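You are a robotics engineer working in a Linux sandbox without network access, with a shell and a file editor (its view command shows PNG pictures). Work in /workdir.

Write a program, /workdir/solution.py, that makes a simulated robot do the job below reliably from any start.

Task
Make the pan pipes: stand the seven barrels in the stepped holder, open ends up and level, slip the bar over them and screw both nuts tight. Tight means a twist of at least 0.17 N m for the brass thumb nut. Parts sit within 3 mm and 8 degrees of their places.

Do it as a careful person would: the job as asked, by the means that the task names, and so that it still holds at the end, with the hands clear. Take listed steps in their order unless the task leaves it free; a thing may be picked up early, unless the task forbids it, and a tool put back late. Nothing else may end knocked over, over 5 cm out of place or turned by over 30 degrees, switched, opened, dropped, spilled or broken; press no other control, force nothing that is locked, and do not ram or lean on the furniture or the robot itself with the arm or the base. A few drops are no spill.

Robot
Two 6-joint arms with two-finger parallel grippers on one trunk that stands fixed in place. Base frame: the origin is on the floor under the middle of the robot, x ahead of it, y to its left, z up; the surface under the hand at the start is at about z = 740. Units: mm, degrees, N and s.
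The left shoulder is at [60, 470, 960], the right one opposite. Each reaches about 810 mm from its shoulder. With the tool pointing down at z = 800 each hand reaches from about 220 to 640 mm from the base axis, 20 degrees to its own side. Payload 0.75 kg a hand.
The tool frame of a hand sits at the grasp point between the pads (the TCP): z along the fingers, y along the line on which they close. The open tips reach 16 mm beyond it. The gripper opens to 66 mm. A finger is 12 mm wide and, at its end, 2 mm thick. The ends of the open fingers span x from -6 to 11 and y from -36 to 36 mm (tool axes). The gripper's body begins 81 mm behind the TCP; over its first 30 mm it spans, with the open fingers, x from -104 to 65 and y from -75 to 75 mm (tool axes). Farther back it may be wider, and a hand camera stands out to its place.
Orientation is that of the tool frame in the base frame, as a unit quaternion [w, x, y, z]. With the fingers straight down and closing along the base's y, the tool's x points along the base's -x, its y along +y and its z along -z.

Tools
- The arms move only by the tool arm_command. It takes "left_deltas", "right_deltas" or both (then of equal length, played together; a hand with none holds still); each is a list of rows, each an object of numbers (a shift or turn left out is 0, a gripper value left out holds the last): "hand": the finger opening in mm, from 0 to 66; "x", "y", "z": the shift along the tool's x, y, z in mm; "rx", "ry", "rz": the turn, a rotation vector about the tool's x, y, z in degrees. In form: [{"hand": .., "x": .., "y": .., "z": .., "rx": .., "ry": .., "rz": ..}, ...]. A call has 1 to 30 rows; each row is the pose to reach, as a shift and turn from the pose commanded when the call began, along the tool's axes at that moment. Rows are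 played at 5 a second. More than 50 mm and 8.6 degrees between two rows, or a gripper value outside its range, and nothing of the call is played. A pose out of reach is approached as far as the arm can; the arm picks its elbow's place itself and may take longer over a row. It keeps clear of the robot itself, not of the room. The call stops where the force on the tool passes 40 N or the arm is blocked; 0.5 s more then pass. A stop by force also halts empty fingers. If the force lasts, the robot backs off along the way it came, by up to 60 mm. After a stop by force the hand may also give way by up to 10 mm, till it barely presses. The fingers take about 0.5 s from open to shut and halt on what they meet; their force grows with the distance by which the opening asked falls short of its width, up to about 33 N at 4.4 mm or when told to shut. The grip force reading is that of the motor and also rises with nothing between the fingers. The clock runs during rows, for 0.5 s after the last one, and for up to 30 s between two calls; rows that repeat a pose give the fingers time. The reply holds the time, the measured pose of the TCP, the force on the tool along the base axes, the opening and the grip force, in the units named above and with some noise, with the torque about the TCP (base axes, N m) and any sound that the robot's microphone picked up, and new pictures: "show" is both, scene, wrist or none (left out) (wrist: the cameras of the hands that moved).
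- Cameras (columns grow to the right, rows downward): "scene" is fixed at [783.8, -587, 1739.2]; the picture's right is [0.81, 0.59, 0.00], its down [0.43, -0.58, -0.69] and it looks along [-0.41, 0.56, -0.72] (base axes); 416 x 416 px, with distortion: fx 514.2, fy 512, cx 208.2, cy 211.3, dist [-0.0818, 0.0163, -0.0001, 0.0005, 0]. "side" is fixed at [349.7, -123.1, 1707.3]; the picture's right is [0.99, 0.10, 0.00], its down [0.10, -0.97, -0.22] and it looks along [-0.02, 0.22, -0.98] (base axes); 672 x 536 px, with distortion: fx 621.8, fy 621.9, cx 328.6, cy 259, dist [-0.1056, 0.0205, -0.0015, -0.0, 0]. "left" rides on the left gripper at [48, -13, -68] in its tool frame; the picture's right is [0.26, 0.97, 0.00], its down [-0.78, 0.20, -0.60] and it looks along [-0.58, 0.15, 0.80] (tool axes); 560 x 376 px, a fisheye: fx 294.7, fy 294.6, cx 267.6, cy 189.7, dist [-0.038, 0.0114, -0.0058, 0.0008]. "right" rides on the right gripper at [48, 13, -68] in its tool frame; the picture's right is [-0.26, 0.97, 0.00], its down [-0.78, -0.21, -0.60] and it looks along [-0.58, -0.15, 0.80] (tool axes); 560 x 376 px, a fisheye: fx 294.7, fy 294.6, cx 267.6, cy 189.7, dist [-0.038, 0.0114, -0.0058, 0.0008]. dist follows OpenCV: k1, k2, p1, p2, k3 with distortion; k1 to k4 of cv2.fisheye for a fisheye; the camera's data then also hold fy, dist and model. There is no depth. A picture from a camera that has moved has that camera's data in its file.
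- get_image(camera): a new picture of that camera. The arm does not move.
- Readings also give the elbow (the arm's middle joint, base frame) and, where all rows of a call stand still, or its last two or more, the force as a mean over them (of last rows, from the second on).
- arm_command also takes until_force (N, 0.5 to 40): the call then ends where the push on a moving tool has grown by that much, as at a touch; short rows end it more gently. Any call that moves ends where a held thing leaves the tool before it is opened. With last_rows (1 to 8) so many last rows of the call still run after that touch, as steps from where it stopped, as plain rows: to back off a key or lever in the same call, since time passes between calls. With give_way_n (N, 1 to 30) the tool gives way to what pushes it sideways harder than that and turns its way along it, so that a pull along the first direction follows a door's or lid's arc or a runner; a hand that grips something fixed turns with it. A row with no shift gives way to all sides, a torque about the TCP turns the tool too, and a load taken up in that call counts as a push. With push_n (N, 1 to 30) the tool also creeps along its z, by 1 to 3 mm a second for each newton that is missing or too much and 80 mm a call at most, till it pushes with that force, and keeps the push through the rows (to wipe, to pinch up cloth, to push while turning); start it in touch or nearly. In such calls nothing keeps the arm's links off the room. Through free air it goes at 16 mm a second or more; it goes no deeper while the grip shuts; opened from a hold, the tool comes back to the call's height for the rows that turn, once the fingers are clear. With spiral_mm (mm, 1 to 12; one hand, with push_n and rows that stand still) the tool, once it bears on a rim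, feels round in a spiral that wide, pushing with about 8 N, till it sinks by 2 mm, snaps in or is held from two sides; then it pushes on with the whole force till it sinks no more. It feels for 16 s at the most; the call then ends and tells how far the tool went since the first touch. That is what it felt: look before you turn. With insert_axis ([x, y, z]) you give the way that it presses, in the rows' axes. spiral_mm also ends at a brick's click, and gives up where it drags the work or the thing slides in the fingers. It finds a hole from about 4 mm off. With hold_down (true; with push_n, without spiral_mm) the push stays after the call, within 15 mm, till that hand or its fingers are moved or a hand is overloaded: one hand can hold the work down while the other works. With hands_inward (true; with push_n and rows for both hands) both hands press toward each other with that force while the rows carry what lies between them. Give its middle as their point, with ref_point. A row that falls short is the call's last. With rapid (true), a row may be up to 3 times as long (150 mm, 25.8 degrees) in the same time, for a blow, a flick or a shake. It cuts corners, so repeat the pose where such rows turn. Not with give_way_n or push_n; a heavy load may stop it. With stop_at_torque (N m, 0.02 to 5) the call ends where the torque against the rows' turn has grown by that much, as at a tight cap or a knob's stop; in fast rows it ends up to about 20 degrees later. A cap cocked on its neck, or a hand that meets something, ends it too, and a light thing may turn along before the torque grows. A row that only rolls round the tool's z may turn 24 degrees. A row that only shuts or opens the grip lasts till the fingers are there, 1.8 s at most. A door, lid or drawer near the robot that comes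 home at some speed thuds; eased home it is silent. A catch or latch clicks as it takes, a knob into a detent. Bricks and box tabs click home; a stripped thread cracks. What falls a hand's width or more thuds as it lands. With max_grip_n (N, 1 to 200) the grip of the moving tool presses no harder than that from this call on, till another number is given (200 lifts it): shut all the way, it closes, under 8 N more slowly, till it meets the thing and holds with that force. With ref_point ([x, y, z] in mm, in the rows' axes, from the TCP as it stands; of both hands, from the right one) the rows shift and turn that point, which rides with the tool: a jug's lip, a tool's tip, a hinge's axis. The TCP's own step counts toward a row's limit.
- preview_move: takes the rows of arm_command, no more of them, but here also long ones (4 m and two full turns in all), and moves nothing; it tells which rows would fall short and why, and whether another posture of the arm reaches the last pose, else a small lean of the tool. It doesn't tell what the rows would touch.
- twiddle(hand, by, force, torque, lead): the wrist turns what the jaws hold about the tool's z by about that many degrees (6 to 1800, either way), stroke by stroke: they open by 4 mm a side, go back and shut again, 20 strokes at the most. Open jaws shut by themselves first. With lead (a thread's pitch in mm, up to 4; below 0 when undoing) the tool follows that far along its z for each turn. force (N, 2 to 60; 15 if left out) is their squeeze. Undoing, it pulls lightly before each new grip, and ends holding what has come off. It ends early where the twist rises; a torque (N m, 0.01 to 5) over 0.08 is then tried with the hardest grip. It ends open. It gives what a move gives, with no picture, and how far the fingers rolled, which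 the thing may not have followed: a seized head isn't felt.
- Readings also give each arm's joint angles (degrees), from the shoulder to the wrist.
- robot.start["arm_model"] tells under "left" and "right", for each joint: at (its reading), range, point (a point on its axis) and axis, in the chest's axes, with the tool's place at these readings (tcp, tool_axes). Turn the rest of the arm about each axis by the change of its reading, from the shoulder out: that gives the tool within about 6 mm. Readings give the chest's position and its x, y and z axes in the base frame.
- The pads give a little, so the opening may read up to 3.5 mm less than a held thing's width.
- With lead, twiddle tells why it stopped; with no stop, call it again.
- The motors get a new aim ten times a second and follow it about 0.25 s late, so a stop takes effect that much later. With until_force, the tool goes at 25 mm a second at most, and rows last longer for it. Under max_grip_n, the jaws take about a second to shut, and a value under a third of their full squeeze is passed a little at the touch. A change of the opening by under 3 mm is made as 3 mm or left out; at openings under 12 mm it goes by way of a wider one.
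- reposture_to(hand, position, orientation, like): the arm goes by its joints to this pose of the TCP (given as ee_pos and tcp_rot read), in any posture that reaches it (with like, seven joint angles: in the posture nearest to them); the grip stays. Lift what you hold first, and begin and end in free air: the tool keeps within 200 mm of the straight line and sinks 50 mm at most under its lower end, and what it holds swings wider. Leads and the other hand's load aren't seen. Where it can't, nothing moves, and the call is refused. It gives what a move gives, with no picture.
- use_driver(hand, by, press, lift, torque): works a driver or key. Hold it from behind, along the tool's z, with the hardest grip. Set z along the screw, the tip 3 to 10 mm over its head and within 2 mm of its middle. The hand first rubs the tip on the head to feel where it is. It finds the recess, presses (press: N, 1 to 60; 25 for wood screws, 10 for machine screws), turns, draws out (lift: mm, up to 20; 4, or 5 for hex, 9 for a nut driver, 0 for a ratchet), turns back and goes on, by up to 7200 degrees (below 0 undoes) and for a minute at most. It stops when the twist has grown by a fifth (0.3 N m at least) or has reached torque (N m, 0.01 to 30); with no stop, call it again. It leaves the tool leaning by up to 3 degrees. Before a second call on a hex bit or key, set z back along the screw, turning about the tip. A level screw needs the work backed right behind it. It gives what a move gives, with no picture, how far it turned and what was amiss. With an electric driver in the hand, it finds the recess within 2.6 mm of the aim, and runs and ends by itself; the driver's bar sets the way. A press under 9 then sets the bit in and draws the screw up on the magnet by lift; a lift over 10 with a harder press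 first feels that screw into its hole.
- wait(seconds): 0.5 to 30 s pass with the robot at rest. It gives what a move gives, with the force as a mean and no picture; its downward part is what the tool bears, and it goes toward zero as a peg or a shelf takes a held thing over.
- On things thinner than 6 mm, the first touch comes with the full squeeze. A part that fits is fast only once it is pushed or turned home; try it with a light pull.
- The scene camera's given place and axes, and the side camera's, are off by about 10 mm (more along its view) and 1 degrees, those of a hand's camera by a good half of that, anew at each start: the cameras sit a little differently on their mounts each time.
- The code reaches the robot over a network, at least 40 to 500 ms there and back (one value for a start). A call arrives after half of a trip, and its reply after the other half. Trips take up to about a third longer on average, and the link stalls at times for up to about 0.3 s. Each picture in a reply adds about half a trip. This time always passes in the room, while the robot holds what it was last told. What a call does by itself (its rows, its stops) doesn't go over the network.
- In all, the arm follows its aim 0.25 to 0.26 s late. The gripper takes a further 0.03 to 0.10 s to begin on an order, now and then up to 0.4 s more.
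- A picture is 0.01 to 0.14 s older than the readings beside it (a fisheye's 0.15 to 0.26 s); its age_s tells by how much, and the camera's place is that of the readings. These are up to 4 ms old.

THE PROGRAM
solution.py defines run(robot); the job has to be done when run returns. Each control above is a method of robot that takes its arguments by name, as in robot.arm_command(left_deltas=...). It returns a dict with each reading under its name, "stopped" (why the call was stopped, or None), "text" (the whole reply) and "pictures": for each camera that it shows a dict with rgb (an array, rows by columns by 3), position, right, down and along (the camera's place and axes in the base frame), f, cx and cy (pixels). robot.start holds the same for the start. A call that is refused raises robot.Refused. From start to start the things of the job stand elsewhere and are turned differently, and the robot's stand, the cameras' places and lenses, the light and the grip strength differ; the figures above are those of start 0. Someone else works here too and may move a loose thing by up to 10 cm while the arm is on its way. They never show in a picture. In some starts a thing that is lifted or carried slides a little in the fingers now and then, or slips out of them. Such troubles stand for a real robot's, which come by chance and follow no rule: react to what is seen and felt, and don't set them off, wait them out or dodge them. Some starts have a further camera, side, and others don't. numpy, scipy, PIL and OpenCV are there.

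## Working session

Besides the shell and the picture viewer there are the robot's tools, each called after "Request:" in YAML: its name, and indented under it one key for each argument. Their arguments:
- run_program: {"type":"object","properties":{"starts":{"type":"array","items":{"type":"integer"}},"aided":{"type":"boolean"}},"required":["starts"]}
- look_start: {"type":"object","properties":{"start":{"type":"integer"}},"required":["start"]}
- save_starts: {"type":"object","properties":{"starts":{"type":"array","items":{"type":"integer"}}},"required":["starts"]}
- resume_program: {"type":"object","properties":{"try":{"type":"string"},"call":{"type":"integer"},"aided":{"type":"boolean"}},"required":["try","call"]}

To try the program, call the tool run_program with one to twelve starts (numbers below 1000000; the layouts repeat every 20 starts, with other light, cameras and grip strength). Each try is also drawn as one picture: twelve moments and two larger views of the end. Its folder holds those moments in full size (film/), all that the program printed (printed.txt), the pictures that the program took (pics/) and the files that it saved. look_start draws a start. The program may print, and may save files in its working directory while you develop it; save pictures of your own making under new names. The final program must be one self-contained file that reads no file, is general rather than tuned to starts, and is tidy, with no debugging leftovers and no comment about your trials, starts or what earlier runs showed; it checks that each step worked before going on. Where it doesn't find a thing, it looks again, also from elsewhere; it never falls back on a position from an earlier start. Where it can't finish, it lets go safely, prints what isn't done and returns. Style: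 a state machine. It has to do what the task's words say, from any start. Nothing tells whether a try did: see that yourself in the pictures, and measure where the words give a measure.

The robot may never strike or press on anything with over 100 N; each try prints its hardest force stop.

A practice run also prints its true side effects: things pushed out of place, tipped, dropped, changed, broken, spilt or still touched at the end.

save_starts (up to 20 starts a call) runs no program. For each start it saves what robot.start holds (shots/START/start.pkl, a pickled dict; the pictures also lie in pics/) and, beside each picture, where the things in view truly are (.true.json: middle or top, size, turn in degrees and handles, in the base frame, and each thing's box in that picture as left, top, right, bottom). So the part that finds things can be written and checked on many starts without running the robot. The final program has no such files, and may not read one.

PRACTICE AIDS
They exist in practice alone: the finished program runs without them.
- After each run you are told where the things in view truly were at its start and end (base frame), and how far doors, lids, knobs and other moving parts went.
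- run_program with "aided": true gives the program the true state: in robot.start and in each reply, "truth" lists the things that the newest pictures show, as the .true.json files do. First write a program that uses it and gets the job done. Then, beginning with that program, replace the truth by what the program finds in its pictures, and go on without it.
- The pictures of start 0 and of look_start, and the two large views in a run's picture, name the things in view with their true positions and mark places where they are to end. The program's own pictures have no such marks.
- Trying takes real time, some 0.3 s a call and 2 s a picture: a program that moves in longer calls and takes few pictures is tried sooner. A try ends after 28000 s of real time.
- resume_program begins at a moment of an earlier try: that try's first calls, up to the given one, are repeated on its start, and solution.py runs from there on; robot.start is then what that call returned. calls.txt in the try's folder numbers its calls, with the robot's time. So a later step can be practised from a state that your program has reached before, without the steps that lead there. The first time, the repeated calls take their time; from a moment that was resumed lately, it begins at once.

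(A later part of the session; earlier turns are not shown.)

```bash
cd /workdir; cat src/world.py src/blob.py
```

```text
# ---------------------------------------------------------------- what is known, and how well

def spread(shift, turn):
    """Standard errors of a pose: shifts in mm and turns in degrees, each one number or three."""
    return np.r_[np.ones(3) * shift, np.ones(3) * turn * DEG]


def grid(*axes):
    return np.array(list(itertools.product(*axes)), float)


class Node:
    """An uncertain pose (in the board's frame, or the tool frame of the arm that carries it) or six joint offsets."""

    def __init__(self, slot, pose, solids=(), arm=None):
        self.slot, self.pose, self.solids, self.arm, self.known = slot, pose, solids, arm, True


class World:
    """One Kalman filter over the board, the parts, the arms' joint offsets and the hand cameras' mounts."""

    def __init__(self):
        self.nodes, self.cov, self.parts = [], np.zeros((0, 0)), {}
        self.site = self.add(shifted(z=TABLE_Z), spread(0, 0))
        self.add_part('board', np.eye(4), board_solids(), spread(0, 0))
        self.add_part('holder', shifted(*HOLDER_AT), holder_solids(), spread((1, 1, .1), (.1, .1, .5)))
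        self.add_part('bar', shifted(*BAR_AT), bar_solids(), spread((2, 2, .1), (.1, .1, 1)))
        for name, (_, x, y) in BARRELS.items():
            self.add_part(name, shifted(x, y, BOARD_TOP), barrel_solids(name), spread((.5, .5, .1), 1))
        for name, y in NUTS.items():
            self.add_part(name, shifted(0, 2.5 * y, BOARD_TOP), nut_solids(), spread(0, 0))
            self.parts[name].known = False

    def add(self, pose, errors, solids=(), arm=None):
        node = Node(slice(len(self.cov), len(self.cov) + 6), pose, solids, arm)
        self.nodes.append(node)
        self.cov = np.pad(self.cov, (0, 6))
        self.loosen(node, errors)
        return node

    def add_part(self, name, pose, solids, errors):
        self.parts[name] = self.add(pose, errors, solids)

    def loosen(self, node, errors, about=None):
        """Allow for further errors, in the node's own axes or about another frame given like its pose."""
        lever = np.eye(6) if about is None else adjoint(inv(node.pose) @ about)
        self.cov[node.slot, node.slot] += lever * np.square(errors) @ lever.T

    def put(self, node, pose, errors, arm=None, about=None):
        """Forget all about a node and give it a new pose."""
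        node.pose, node.arm, node.known = pose, arm, True
        self.cov[node.slot], self.cov[:, node.slot] = 0, 0
        self.loosen(node, errors, about)

    def pose_of(self, name):
        part = self.parts[name]
        return part.arm.tool() @ part.pose if part.arm else part.pose

    def save(self):
        return [node.pose for node in self.nodes], self.cov.copy()

    def restore(self, state):
        for node, pose in zip(self.nodes, state[0]):
            node.pose = pose
        self.cov = state[1].copy()

    def scene(self, arm):
        """What this arm's camera has before it: names, poses in the camera with solids, and their Jacobians."""
        eye = inv(arm.mount.pose)
        pose, jacobian = arm.chain.forward(arm.q + arm.bias.pose)
        hand = eye @ inv(arm.slack.pose)
        site = hand @ inv(pose) @ self.site.pose
        carried, resting = np.zeros((2, 6, len(self.cov)))
        carried[:, arm.mount.slot] = resting[:, arm.mount.slot] = -np.eye(6)
        resting[:, arm.slack.slot], resting[:, self.site.slot] = -adjoint(eye), adjoint(site)
        resting[:, arm.bias.slot] = -adjoint(hand @ frame(pose[:3, :3].T)) @ jacobian
        names, parts, jacobians = ['fingers'], [(eye, finger_solids(arm.width))], [carried]
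        for name, part in self.parts.items():
            if part.known and part.arm in (arm, None):
                names.append(name)
                parts.append(((eye if part.arm else site) @ part.pose, part.solids))
                jacobians.append((carried if part.arm else resting).copy())
                jacobians[-1][:, part.slot] = adjoint(parts[-1][0])
        return names, parts, np.array(jacobians)

    def edges(self, arm, view, wanted, pitch=.016):
        names, parts, jacobians = self.scene(arm)
        edges = Edges(view, parts, [i for i, name in enumerate(names) if name in wanted], pitch)
        return names, edges, jacobians

    def shift(self, step):
        for node in self.nodes:
            node.pose = node.pose + step[node.slot] if node.pose.ndim == 1 else node.pose @ twist(step[node.slot])

    def snap(self, arm, view, wanted, steps):
        """A coarse start for fit: take the best of some steps of the named parts in the camera's frame."""
        names, edges, jacobians = self.edges(arm, view, wanted, .025)
        if len(edges.point) > 10:
            h = jacobians[names.index(wanted[0])]
            gain = self.cov @ h.T @ np.linalg.inv(h @ self.cov @ h.T + np.diag(spread(.2, .05) ** 2))
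            self.shift(gain @ edges.best_of(view, steps))

    def fit(self, arm, view, wanted, rounds=3):
        """Draw the named parts' edges onto the picture. Tells for each how many there are and what share matches."""
        moved, size = np.zeros(len(self.cov)), np.eye(len(self.cov))
        for remaining in range(rounds, -1, -1):
            names, edges, jacobians = self.edges(arm, view, wanted)
            if len(edges.point) < 10:
                return {}
            slopes = np.einsum('ni,nij->nj', edges.slopes(view), jacobians[edges.owner])
            doubt = np.sqrt(((slopes @ self.cov) * slopes).sum(1))
            reach = 3 + np.minimum(2.5 * doubt, 11) * (remaining / rounds) ** 2
            offset, found = edges.search(view, reach)
            step = 0 * moved
            for k in range(7):
                scale = np.maximum(reach * .6 * .7 ** k, reach * .2)
                weight = found / (1 + ((offset - slopes @ step) / scale) ** 2) ** 2 / .8 ** 2
                normal = size + self.cov @ slopes.T @ (slopes * weight[:, None])
                step = np.linalg.solve(normal, self.cov @ (slopes.T @ (weight * offset)) - moved)
            self.shift(step)
            moved += step
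        self.cov = np.linalg.solve(normal, self.cov)
        self.cov = (self.cov + self.cov.T) / 2
        good = found & (abs(offset - slopes @ step) < 1)
        return {names[i]: (np.sum(edges.owner == i), good[edges.owner == i].mean()) for i in set(edges.owner)}

    def observe(self, arm, view, wanted, rounds=3):
        """Learn from a hand picture. Returns the parts that it confirms; those that it refutes are left out."""
        self.put(arm.slack, np.eye(4), spread(.5, .1))
        self.loosen(arm.bias, .03 * DEG + .002 * abs(arm.q - arm.q_seen))
        arm.q_seen = arm.q
        for name in wanted:
            if name not in ('fingers', 'board'):
                part = self.parts[name]
                if part.arm:
                    self.loosen(part, spread((.1, .03, .3), (.1, .5, .1)), shifted(3, 0, 10))
                else:
                    self.loosen(part, spread((.2, .2, .05), .05))
        before, refuted = self.save(), set()
        while True:
            marks = self.fit(arm, view, set(wanted) - refuted, rounds)
            poor = {name for name, (count, share) in marks.items() if count >= 12 and share < .5}
            if not poor:
                return {name for name, (count, _) in marks.items() if count >= 12}
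            self.restore(before)
            refuted |= poor


# ---------------------------------------------------------------- finding a loose part by its colour

TONE_AXES = unit([[1, -1, 0], [1, 1, -2], [1, 1, 1]])
TONES = SHADES @ TONE_AXES.T


def misfit(hues, paint, palest, deepest):
    """From 0 to 1: how far each hue is from the paint's, within this range of its saturation."""
    strength = np.clip((hues * paint).sum(-1) / (paint ** 2).sum(-1), palest, deepest)
    return np.minimum(np.linalg.norm(hues - paint * strength[:, None], axis=1) / .15, 1)


class Sight:
    """A hand picture, its camera's pose, the known things before it, and the part that is sought."""

    def __init__(self, view, camera, parts, piece):
        self.view, self.camera, self.parts, self.piece = view, camera, parts, piece

    def shows(self, points):
        points = apply(inv(self.camera), points)
        distances = np.linalg.norm(points, axis=1)
        return self.view.sees(points) & (distances < 420) & (cast(self.parts, unit(points))[0] > distances)

    def patch(self, middle, spare=14):
        point = apply(inv(self.camera), middle)
        half = 1.15 * self.view.focus[0] * math.atan((self.piece.radius + spare) / np.linalg.norm(point))
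        return Patch(self, self.view.project(point) - half, (2 * half, 2 * half), half / (28 if self.piece.small else 50))

    def spots(self):
        """Places where enough of the part's paint shows."""
        patch, spots = Patch(self, np.zeros(2), self.view.rgb.shape[1::-1], 2), []
        mask = (patch.evidence > .4).reshape(patch.pixels.shape[:2]).astype(np.uint8)
        mask = cv2.morphologyEx(cv2.morphologyEx(mask, cv2.MORPH_OPEN, np.ones((2, 2))), cv2.MORPH_CLOSE, np.ones((5, 5)))
        count, labels = cv2.connectedComponents(mask)
        for label in range(1, count):
            inside = labels.ravel() == label
            ray = self.camera[:3, :3] @ unit(patch.rays[inside].mean(0))
            if ray[2] < -.3:
                distance = min(np.median(patch.depth[inside]), -self.camera[2, 3] / ray[2]) + 8 / ray[2]
                if inside.sum() * (2 * distance / self.view.focus[0]) ** 2 > 8 * self.piece.radius:
                    spots.append(self.camera[:3, 3] + ray * distance)
        return spots


class Patch:
    """Some pixels of a sight, and how far each speaks for the part's paint rather than for the known things there."""

    def __init__(self, sight, corner, size, stride):
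        view, self.camera, self.solids = sight.view, sight.camera, sight.piece.solids
        self.pixels = corner + np.stack(np.meshgrid(*[np.arange(0, n, stride) for n in size]), -1)
        self.rays = view.rays(self.pixels.reshape(-1, 2))
        self.depth, behind, _ = cast(sight.parts, self.rays)
        tones = np.log(sample(cv2.GaussianBlur(view.rgb, (0, 0), .8), self.pixels).reshape(-1, 3) + 8) @ TONE_AXES.T
        hue, expected, own = tones[:, :2], TONES[behind, :2], TONES[self.solids[0].paint, :2]
        plain = np.linalg.norm(hue - expected, axis=1) < .1
        if plain.sum() > 100:
            hue = hue - np.median((hue - expected)[plain], 0)
        palest = np.interp(tones[:, 2], (9, 9.25), (.52, .3))
        against, toward = misfit(hue, expected, .7, 1.3), misfit(hue, own, palest, 1.8)
        self.usable = view.sees(self.rays * 100) & ~np.isin(behind, [PAINTS.index('steel'), PAINTS.index('finger')])
        self.usable &= ~view.glare(self.pixels).ravel()
        self.evidence = (against - toward) * self.usable
        sure = self.evidence > .5
        self.dark = np.clip(2 * (np.median(tones[sure, 2]) - tones[:, 2]) - 1.5, -1, 1) if sure.any() else 0 * sure

    def score(self, pose):
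        """The shares of the patch that speak for this pose, that the part would cover, and that fit its dark holes."""
        depth, paint, _ = cast([(inv(self.camera) @ pose, self.solids)], self.rays)
        shown = (depth < self.depth + 3) & self.usable
        hole = shown & (paint == PAINTS.index('hole'))
        return np.array([self.evidence[shown].sum(), shown.sum(), self.dark[hole].sum()]) / len(shown)


def climb(score, pose, pivot, moves, size):
    """Improve a pose by ever smaller tries of some shifts and turns about the point pivot of its own frame."""
    best = score(pose)
    while size > .25:
        start = best
        for move in np.vstack([moves, -moves]) * size:
            about = frame(None, apply(pose, pivot))
            trial = about @ twist(move) @ inv(about) @ pose
            value = score(trial)
            if value > best:
                best, pose = value, trial
        if best == start:
            size /= 2
    return best, pose


def meeting_point(eyes, points):
    """The point nearest to the lines from these eyes through these points."""
    across = [np.eye(3) - .99 * np.outer(ray, ray) for ray in unit(np.subtract(points, eyes))]
    return np.linalg.solve(sum(across), sum(a @ point for a, point in zip(across, points)))


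def resting_pose(sights, spot, terrain, berths):
    """The pose at rest that explains these sights best, and how well. It may also sit in one of the berths."""
    piece = sights[0].piece
    patches = [sight.patch(spot) for sight in sights]

    def gap(pose):
        corners = apply(pose, piece.corners)
        return (corners[:, 2] - terrain.under(corners)).min()

    def score(pose, supported=False):
        evidence, cover, holes = sum(patch.score(pose) for patch in patches)
        return evidence + holes - (0 if supported else .02 * min(abs(gap(pose)), 8) * cover)

    moves = np.diag([1, 1, 1] + [1 / piece.radius] * 3)
    poses = [frame(turn, spot) @ shifted(*-piece.middle) for turn in piece.attitudes]
    fits = [(1.06 * score(pose, True), pose) for pose in berths]
    for pose in poses[:2] + sorted(poses[2:], key=score)[-5:]:
        fits.append(climb(score, pose, piece.middle, moves, 4))
        if abs(math.sin(2 * tilt_of(pose))) < .01:
            value, level = climb(score, shifted(z=-gap(pose)) @ pose, piece.middle, moves[[0, 1, 5]], 4)
            fits.append((1.06 * value, level))
    pose = max(fits, key=lambda fit: fit[0])[1]
    evidence, cover, _ = sum(patch.score(pose) for patch in patches)
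    return pose, evidence / (cover + 1e-6)
```

```bash
cd /workdir; cat src/arm.py src/plan.py
```

```text
# ---------------------------------------------------------------- one arm

RANDOM = np.random.default_rng(0)


class Trouble(Exception):
    """A step did not work out."""


class Stopped(Trouble):
    """The robot ended a move early."""


class Friction:
    """Many guesses at each joint's dead band: it stands still while its lag behind its aim is within sag +- play."""

    GUESSES = 400
    NOISE = np.array([.05, .1, .15, .08, .12, .1]) * DEG

    def __init__(self):
        self.play = np.array([.33, .88, .54, .18, .22, .3]) * DEG * RANDOM.lognormal(0, .15, (self.GUESSES, 6))
        self.forget()

    def forget(self):
        self.sag = RANDOM.normal(0, 6 * self.NOISE, self.play.shape)

    def motion(self, lag, count=GUESSES):
        """How far the joints move, by each guess, when they are given this lag."""
        return lag - np.clip(lag, (self.sag - self.play)[:count], (self.sag + self.play)[:count])

    def learn(self, lag, motion, drift):
        self.sag += RANDOM.normal(0, drift * self.NOISE, self.sag.shape)
        self.play *= RANDOM.lognormal(0, .01, self.play.shape)
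        odds = (1 + ((self.motion(lag) - motion) / self.NOISE) ** 2 / 4) ** -2.5
        picks = np.stack([RANDOM.choice(self.GUESSES, self.GUESSES, p=p) for p in (odds / odds.sum(0)).T], 1)
        self.sag, self.play = np.take_along_axis(self.sag, picks, 0), np.take_along_axis(self.play, picks, 0)


class Arm:
    """Moves the true tool frame through poses in the board's frame, making up for joint offsets and friction."""

    def __init__(self, robot, world, side):
        self.robot, self.world, self.side = robot, world, side
        self.chain = Chain(robot.start['arm_model'][side], np.array(robot.start['chest position']))
        self.low, self.high = (self.chain.limits + [8 * DEG, -8 * DEG]).T
        self.low[2:5] = self.chain.crook + 21 * DEG, -120 * DEG, 20 * DEG
        self.high[2:4] = 145 * DEG, 120 * DEG
        self.friction = Friction()
        self.read(robot.start)
        self.lose_aim()
        self.q_seen = self.q
        self.bias = world.add(np.zeros(6), np.array([1.5, 1.5, 2, 3, 3, 3]) * DEG)
        self.slack = world.add(np.eye(4), spread(0, 0))
        self.mount = world.add(inv(self.aim) @ self.view.given, spread((5, 5, 10), .5))

    def read(self, reply):
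        w, x, y, z = reply[self.side + '_tcp_rot']
        told = frame(Rotation.from_quat([x, y, z, w]).as_matrix(), reply[self.side + '_ee_pos'])
        q = np.radians(reply[self.side + '_joint angles'])[self.chain.used]
        pose, jacobian = self.chain.forward(q)
        weighted = jacobian.T / spread(.1, .04) ** 2
        self.q = q + np.linalg.solve(weighted @ jacobian + np.eye(6) / (.04 * DEG) ** 2, weighted @ difference(pose, told))
        self.width, self.torque = reply[self.side + '_grip_width'], reply[self.side + '_moment'][2]
        if self.side in reply['pictures']:
            self.view = View(reply['pictures'][self.side])

    def lose_aim(self):
        self.friction.forget()
        self.aim = self.chain.forward(self.q)[0]

    def tool(self, q=None):
        pose = self.chain.forward((self.q if q is None else q) + self.bias.pose)[0]
        return inv(self.world.site.pose) @ pose @ self.slack.pose

    def camera(self):
        return self.tool() @ self.mount.pose

    def joints(self, pose):
        """Joint readings at which the tool truly has this pose."""
        return self.chain.solve(self.world.site.pose @ pose @ inv(self.slack.pose)) - self.bias.pose

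    def postures(self, poses):
        """The same, roughly, for many poses."""
        return self.chain.backward(self.world.site.pose @ poses) - self.bias.pose

    def room(self, q):
        """Degrees left to the nearest end of a joint's comfortable range."""
        return np.minimum(q - self.low, self.high - q).min(-1) / DEG

    def allows(self, q):
        return self.room(q) > -7

    def strain(self, poses, give=0):
        """How awkward each of many poses is; inf where it is out of reach."""
        room = self.room(self.postures(poses))
        return np.where(room > -give, np.maximum(1 - room / 15, 0) ** 2, np.inf)

    def command(self, poses, hand=None, look=False, **options):
        """Pass through these commanded poses, in as many calls as that takes."""
        steps = [step for a, b in zip([self.aim] + poses, poses) for step in line(a, b, 48, 8.4 * DEG)]
        while steps:
            start, rows, step = inv(self.aim), [], np.zeros(6)
            while steps and len(rows) < 30 and np.linalg.norm(step[3:]) < 169 * DEG:
                self.aim = steps.pop(0)
                step = difference(np.eye(4), start @ self.aim)
                rows.append(dict(zip(('x', 'y', 'z', 'rx', 'ry', 'rz'), np.r_[step[:3], step[3:] / DEG].tolist())))
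                if hand is not None:
                    rows[-1]['hand'] = float(hand)
            reply = self.robot.arm_command(**{self.side + '_deltas': rows}, **options,
                                           show='wrist' if look and not steps else 'none')
            self.read(reply)
            if reply['stopped'] or 'out of reach' in reply['text']:
                self.lose_aim()
                raise Stopped(reply['stopped'] or f'the {self.side} arm fell short')

    def play(self, path, hold=0, **options):
        """Follow joint readings. Each aim leads by the friction that the joint has to overcome."""
        sag, play = self.friction.sag.mean(0), self.friction.play.mean(0)
        heading, aims, start = np.clip((self.chain.solve(self.aim) - self.q - sag) / play, -1, 1), [], self.q
        for last, q in zip([start] + path, path):
            heading = np.clip(heading + (q - last) / (.12 * DEG), -1, 1)
            aims.append(q + sag + play * heading)
        self.command([self.chain.forward(aim)[0] for aim in aims + aims[-1:] * hold], **options)
        self.friction.learn(aims[-1] - self.q, 0, 2.5)

    def follow(self, poses, **options):
        path = [self.joints(pose) for pose in poses]
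        if not self.allows(np.array(path)).all():
            raise Trouble(f'the {self.side} arm does not reach')
        self.play(path, **options)

    def slide(self, pose, pace=8.0, **options):
        """Go straight to a pose, by so many mm a row."""
        self.follow(line(self.tool(), pose, pace), **options)

    def sweep(self, goal):
        """The joints' shortest way to these readings, easing in and out."""
        way = difference(self.tool(), self.tool(goal))
        count = 2 + math.ceil(max(np.linalg.norm(way[:3]) / 20, np.linalg.norm(way[3:]) / (4.5 * DEG),
                                  abs(goal - self.q).sum() / (9 * DEG)))
        return [self.q + (goal - self.q) * (1 - math.cos(k * math.pi / count)) / 2 for k in range(1, count + 1)]

    def still(self, rows=1, **options):
        self.command([self.aim] * rows, **options)

    def ease(self, point, shift, urge):
        """Shift a point of the tool frame, slowly and with the commanded orientation untouched.

        That is the steadiest way to move. Of many trial commands, the one is sent that does best against friction;
        urge is the weight of falling short in height against a miss sideways.
        """
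        site, start = self.world.site.pose, self.q
        pose, jacobian = self.chain.forward(start + self.bias.pose)
        effect = jacobian[:3] + np.cross(jacobian[3:].T, pose[:3, :3] @ point).T
        steer, lag = np.linalg.inv(self.chain.forward(start)[1])[:, :3], self.chain.solve(self.aim) - start
        wanted = site[:3, :3] @ shift
        best = wanted + RANDOM.normal(0, 6, (16, 1, 3))
        for size in (4, 3, 2, 1, .5, .3):
            trials = np.concatenate([best, best + RANDOM.normal(0, size, (16, 40, 3))], 1)
            misses = self.friction.motion(lag + (trials @ steer.T)[:, :, None], 40) @ effect.T - wanted
            costs = (misses ** 2 @ (1, 1, urge) + .3 * np.minimum(misses[..., 2], 0) ** 2).mean(2)
            costs += .002 * ((trials - wanted) ** 2).sum(2)
            best = np.take_along_axis(trials, costs.argmin(1)[:, None, None], 1)
        best = best[costs.min(1).argmin(), 0]
        self.command(line(self.aim, shifted(*best) @ self.aim, 1.5))
        self.friction.learn(self.chain.solve(self.aim) - start, self.q - start, .4)

    def descend(self, point, goal, tolerance=np.inf):
        """Bring a point of the tool frame down to goal in even steps. False if it is held up or stays too far aside."""
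        stalls = trims = 0
        for _ in range(40):
            gap = apply(self.tool(), point) - goal
            arrived = gap[2] < 1.5
            if arrived and np.hypot(*gap[:2]) < tolerance:
                return True
            if stalls == 3 or trims == 5:
                break
            step = max(gap[2], 0) / max(1, round(gap[2] / 7))
            self.ease(point, -gap * (1, 1, 0) - step * UP, .2 * 4 ** stalls)
            stalled = not arrived and apply(self.tool(), point)[2] - goal[2] > gap[2] - step / 3
            stalls, trims = (stalls + 1) * stalled, trims + arrived
        return False

    def look(self):
        self.view = View(self.robot.get_image(camera=self.side)['pictures'][self.side])
# ---------------------------------------------------------------- choosing hand poses

SAFE_Z = 146.0
MARGINS = (1, 4, 8)
PAD = np.array([3.6, 0, 12.5])
BASE_SLAB = box('steel', (-200, 185), (-700, 700), (740, 845))
ROLLS = np.array([yawed(angle) for angle in np.radians(np.arange(0, 360, 15))])


def hand_pose(place, azimuth, tilt=0.0):
    """Fingers down, the camera on the side away from azimuth; with tilt they point toward azimuth."""
    return yawed(azimuth, place) @ frame(rot([0, -tilt, 0]) @ np.diag([-1.0, 1, -1]))


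def hand_outline(width):
    """Points on the hand in the tool frame, each with the index of the margin that it keeps."""
    groups = [grid((-22, 2, 26), np.linspace(-76, 76, 9), (-79, -101), [2]),
              grid((-45, -65, -85, -104), (-22, 0, 22), [-98], [2]), grid([-116], (-22, 0, 22), [-120], [2]),
              grid((-35, 0, 35), (-35, 0, 35), np.arange(-120, -240, -28), [2])]
    groups += [grid([x], (-25, 0, 25), [z], [2]) for x, z in ((42, -62), (56, -66), (66, -82), (65, -108))]
    for z in (15.4, 10, 4, -3, -11, -20, -30, -42, -55, -68):
        low, high, inner, outer = (np.interp(-z, (-15.4, 25, 50), ends) for ends in
                                   ((-1.4, -16, -25), (8.6, 16.2, 28), (0, 4, 4), (1.6, 20.5, 25)))
        ys = np.outer((-1, 1), width / 2 + np.array([inner, outer])).ravel()
        groups.append(grid(np.linspace(low, high, 4), ys, [z], [int(z < 0)]))
    points = np.vstack(groups)
    return points[:, :3], points[:, 3].astype(int)


def along_axis(axis, place):
    """A frame with this z axis and a level y axis."""
    side = unit(np.cross(UP, axis)) if abs(axis[2]) < .99999 else np.array([0, 1.0, 0])
    return frame(np.stack([np.cross(side, axis), side, axis], 1), place)


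class Piece:
    """How a part is held and where it belongs. A grip is a tool pose in the part's frame, with a cost."""

    def __init__(self, solids, seat, lead_in, width, grips, homes, drops=(0,), symmetric=True, steepest=90):
        self.solids, self.seat, self.lead_in, self.width, self.symmetric = solids, seat, lead_in, width, symmetric
        self.grips, self.grip_costs = (np.array(column) for column in zip(*grips))
        self.homes, self.drops, self.steepest = homes, drops, steepest
        self.rolls = ROLLS if symmetric else ROLLS[:1]
        self.corners = np.vstack([solid.corners for solid in solids])
        self.middle = (self.corners.min(0) + self.corners.max(0)) / 2
        self.radius = np.linalg.norm(self.corners - self.middle, axis=1).max()
        self.opening, self.parted, self.small = width + 16, width + 8, bool(self.radius < 20)
        headings = range(0, 360, 15) if symmetric else range(-90, 90, 10)
        angles = [(0, 0), (0, 180 * symmetric)] + list(itertools.product(headings, (45, 90, 135) if symmetric else (0, 90)))
        self.attitudes = Rotation.from_euler('ZY', angles, degrees=True).as_matrix()

    def bottom(self, pose):
        return apply(pose, self.corners)[:, 2].min()

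    def pinched(self, pose):
        """This pose in the tool frame as the pads set it right: square to them and midway between them."""
        on_axis = np.array([0, 0, apply(inv(pose), PAD)[2]])
        if self.symmetric:
            axis = unit(pose[:3, 2] * (1, 0, 1))
            turn = np.stack([np.cross((0, 1, 0), axis), (0, 1, 0), axis], 1)
        else:
            turn = rot(np.cross(pose[:3, 0], (0, np.sign(pose[1, 0]), 0))) @ pose[:3, :3]
        return frame(turn, apply(pose, on_axis) * (1, 0, 1)) @ shifted(*-on_axis)

    def resting(self, axis, place):
        """Its pose with this axis, its middle over place and its lowest point at that height."""
        pose = along_axis(axis, place) @ shifted(*-self.middle)
        return shifted(z=place[2] - self.bottom(pose)) @ pose


def all_pieces():
    pieces = {}
    for name in reversed(BARRELS):
        length, x, y = BARRELS[name]
        grips = [(hand_pose((0, 0, length - below), 0, tilt * DEG) @ shifted(-PAD[0], 0, -8), cost)
                 for below, cost in ((12, 0), (6, .4)) for tilt in range(-130, 131, 10)]
        pieces[name] = Piece(barrel_solids(name), shifted(*hole_mouth(name) - UP * HOLE_DEPTH), HOLE_DEPTH, 12, grips,
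                             [(shifted(x, y, BOARD_TOP), 'fit', SOCKET_TOP - BOARD_TOP)], (2, 9, 16))
    grips = [(hand_pose((0, 0, z), azimuth * DEG, tilt * DEG) @ shifted(*-PAD), cost)
             for z, cost in ((3.5, 0), (5.5, .2)) for azimuth in (-90, 90) for tilt in range(-35, 36, 5)]
    pieces['bar'] = Piece(bar_solids(), shifted(z=POST_TOP), STUD_TOP - POST_TOP, 27.6, grips, [(shifted(*BAR_AT), 'lay')], symmetric=False)
    grips = [(hand_pose((0, 0, z), 0, tilt * DEG) @ shifted(*-PAD), cost)
             for z, cost in ((5, 0), (7, .1), (9, .2)) for tilt in range(-180, 180, 10)]
    for name, y in NUTS.items():
        pieces[name] = Piece(nut_solids(), shifted(0, y, STUD_TOP - 6), 6, 23.7, grips, [], steepest=36)
    return pieces


PIECES = all_pieces()


class Terrain:
    """The heights of all that stands about, in cells of a millimetre. give loosens the margins of a plan."""

    HALF = 700

    def __init__(self, world, without=None, give=0):
        self.give = give
        tops = [apply(inv(world.site.pose), BASE_SLAB.corners)]
        for name, part in world.parts.items():
            if part.known and not part.arm and name != without:
                tops += [apply(part.pose, solid.corners) for solid in part.solids]
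        self.heights = np.zeros((2 * self.HALF, 2 * self.HALF), np.uint8)
        for corners in sorted(tops, key=lambda corners: corners[:, 2].max()):
            outline = cv2.convexHull(np.rint(corners[:, :2] + self.HALF).astype(np.int32))
            cv2.fillConvexPoly(self.heights, outline, round(corners[:, 2].max()))
        discs = [cv2.getStructuringElement(cv2.MORPH_ELLIPSE, (2 * m + 3, 2 * m + 3)) for m in MARGINS]
        self.padded = np.array([cv2.dilate(self.heights, disc) + m for disc, m in zip(discs, MARGINS)])

    def cells(self, points):
        cells = np.clip(np.rint(points[..., :2] + self.HALF).astype(int), 0, 2 * self.HALF - 1)
        return cells[..., 1], cells[..., 0]

    def under(self, points):
        return self.heights[self.cells(points)]

    def clearance(self, tools, width):
        """For each tool pose, the hand's least height over the padded terrain and its lowest point."""
        points, margins = hand_outline(width)
        points = points @ tools[:, :3, :3].transpose(0, 2, 1) + tools[:, None, :3, 3]
        return (points[..., 2] - self.padded[(margins, *self.cells(points))]).min(1), points[..., 2].min(1)

    def rate(self, arm, tools, width, load_bottom=np.inf):
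        """The cost of bringing the hand straight down to each of these poses; inf where that can't be done."""
        cost = arm.strain(tools, 2 * self.give)
        reached = np.isfinite(cost)
        tools = tools[reached]
        clearance, lowest = self.clearance(tools, width)
        raised = tools.copy()
        raised[:, 2, 3] += np.maximum(SAFE_Z - np.minimum(lowest, load_bottom), 0)
        leaning = (np.arccos(np.clip(-tools[:, 2, 2], -1, 1)) / (45 * DEG)) ** 2 + 10 * tools[:, 2, 1] ** 2
        cost[reached] += np.where(clearance < -self.give, np.inf, .5 * arm.strain(raised, 2 * self.give) + leaning)
        cost[reached] += np.maximum(-clearance, 0)
        return cost

    def free_spots(self, radius):
        """Level places on the board with this much room round them, spread out."""
        room = cv2.distanceTransform((self.heights == BOARD_TOP).astype(np.uint8), cv2.DIST_L2, 5)
        places, spots = grid(range(-100, 101, 10), range(-250, 251, 10), [BOARD_TOP]), []
        for place in places[np.argsort(-room[self.cells(places)])]:
            if room[self.cells(place)] >= radius and all(np.linalg.norm(place - spot) > 70 for spot in spots):
                spots.append(place)
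        return spots[:8]


class Berth:
    """A pose at which a part is taken or let go, and the cheapest way to have it there for each arm and grip.

    Its kind is take, lay (on a level place) or fit (into something, the last lead_in mm of the way).
    """

    def __init__(self, terrain, arms, piece, grips, pose, kind, lead_in=0):
        self.pose, self.lead_in, self.final = pose, lead_in, False
        if kind == 'fit':
            ways = [(shifted(z=drop) @ roll, drop / 25) for drop in piece.drops for roll in piece.rolls
                    if drop <= max(lead_in - 8, 0)]
        else:
            leans = (0, -14, 14) if kind == 'lay' and piece.small else (0,)
            ways = [(roll @ frame(rot([0, lean * DEG, 0]), piece.middle) @ shifted(*-piece.middle), abs(lean) / 20)
                    for lean in leans for roll in piece.rolls]
        poses, extra = (np.array(column) for column in zip(*ways))
        poses = pose @ poses
        if kind == 'lay':
            poses[:, 2, 3] += [piece.bottom(pose) - piece.bottom(way) for way in poses]
        tools = (poses @ grips[:, None]).reshape(-1, 4, 4)
        width = piece.opening if kind == 'take' else piece.parted
        costs = np.array([terrain.rate(arm, tools, width, piece.bottom(pose)) for arm in arms])
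        steepest = (piece.steepest if kind == 'fit' else 53) + 3 * terrain.give
        costs[:, -tools[:, 2, 2] < math.cos(steepest * DEG)] = np.inf
        costs = costs.reshape(len(arms), len(grips), len(ways)) + extra
        self.costs, self.ways = costs.min(2), (inv(pose) @ poses)[costs.argmin(2)]


def rests(terrain, piece):
    """Where and how a part may be set down for a new grip."""
    axes = [roll[:3, 0] for roll in ROLLS[::3]] + [UP] * piece.small if piece.symmetric else []
    poses = [piece.resting(axis, spot) for spot in terrain.free_spots(22) for axis in axes]
    return piece.homes + [(pose, 'lay') for pose in poses if (terrain.under(apply(pose, piece.corners)) == BOARD_TOP).all()]


def route(terrain, arms, piece, seat, start, holder=None, onward=True):
    """The first move on the cheapest way to the seat, by way of rests if need be; without onward, just to a rest.

    start is the part's pose: at rest, or in the tool frame of the arm holder. Returns the arm, its tool pose in the
    frame of start, the berth to go to and the part's pose in the berth's frame.
    """
    def berth(*place, grips=piece.grips):
        return Berth(terrain, arms, piece, grips, *place)

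    if holder:
        grips, first = inv(start)[None], np.array([[0 if arm is holder else np.inf] for arm in arms])
    else:
        take = berth(start, 'take')
        grips, first = piece.grips, take.costs + piece.grip_costs
    places, to_go = [(seat, 'fit', piece.lead_in)], np.array([0 if onward else np.inf])
    puts = [berth(*places[0], grips=grips)]
    if np.isinf(first + puts[0].costs + to_go).all():
        places += rests(terrain, piece)
        puts += [berth(*place, grips=grips) for place in places[1:]]
        takes = [berth(place[0], 'take').costs + piece.grip_costs for place in places[1:]]
        later = [berth(*place) for place in places] if holder else puts
        moves = np.array([[(costs + put.costs).min() + 10 for put in later] for costs in takes]).reshape(-1, len(places))
        to_go = np.r_[to_go, np.full(len(takes), 100 if holder else np.inf)]
        for _ in range(3):
            to_go[1:] = np.minimum(to_go[1:], (moves + to_go).min(1))
    costs = np.array([first + put.costs + rest for put, rest in zip(puts, to_go)])
    if np.isinf(costs).all():
        raise Trouble('no grip takes it there')
    put, arm, grip = np.unravel_index(costs.argmin(), costs.shape)
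    puts[put].final = put == 0
    return arms[arm], grips[grip] if holder else take.ways[arm, grip] @ grips[grip], puts[put], puts[put].ways[arm, grip]


def longest_stroke(terrain, arms, piece, seated):
    """The arm, the tilt and the falling azimuths of the longest clockwise turn that can be given to a nut."""
    azimuths, best = np.radians(np.arange(360, -360, -4)), (0, None, None, None)
    for arm, tilt in itertools.product(arms, np.radians([0, 8, -8, 14, -14, 20, -20, 26, -26, 32, -32])):
        tools = np.array([turning_pose(seated, azimuth, tilt) for azimuth in azimuths])
        free, roomy = (np.isfinite(terrain.rate(arm, tools, width)) for width in (piece.width, piece.parted))
        runs = np.cumsum(~free)
        for run in set(runs[roomy]):
            first, last = np.flatnonzero(roomy & (runs == run))[[0, -1]]
            worth = (last - first) / (1 + abs(tilt) / (20 * DEG))
            if worth > best[0]:
                best = (worth, arm, tilt, azimuths[first:last + 1])
    if best[0] < 3:
        raise Trouble('no hand has room to turn it')
    return best[1:]


def turning_pose(place, azimuth, tilt):
    return hand_pose(place + 7 * UP + 4 * abs(math.sin(tilt)) * UP, azimuth, tilt) @ shifted(*-PAD)


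def viewpoint(terrain, arms, target, scenery, avoid=(), floor=SAFE_Z):
    """The arm and the tool pose, no lower than floor, that show a point best, and not from the directions in avoid."""
    best = (np.inf, None, None)
    for arm in arms:
        tools = np.array([hand_pose((0, 0, 0), azimuth * DEG, tilt * DEG)
                          for azimuth in range(0, 360, 15) for tilt in (-30, -15, 0, 15, 30, 45)])
        sights = tools[:, :3, :3] @ unit(arm.mount.pose[:3, 2] + (0, 0, 1))
        eyes = tools[:, :3, :3] @ arm.mount.pose[:3, 3]
        distances = (floor - terrain.clearance(tools, 66)[1] + eyes[:, 2] - target[2]) / -sights[:, 2]
        distances = np.maximum(distances, 130)
        tools[:, :3, 3] = target - sights * distances[:, None] - eyes
        hidden = cast([(shifted(*-target) @ pose, solids) for pose, solids in scenery], -sights)[0]
        costs = arm.strain(tools) + distances / 100 + 4 * np.isfinite(hidden) + 6 * (sights[:, 2] + .85) ** 2
        costs += abs(arm.postures(tools) - arm.q).sum(1) * .1
        for sight in avoid:
            costs += 3 * np.exp((sights @ sight - 1) / .15)
        if costs.min() < best[0]:
            best = (costs.min(), arm, tools[costs.argmin()])
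    return best[1:]
```

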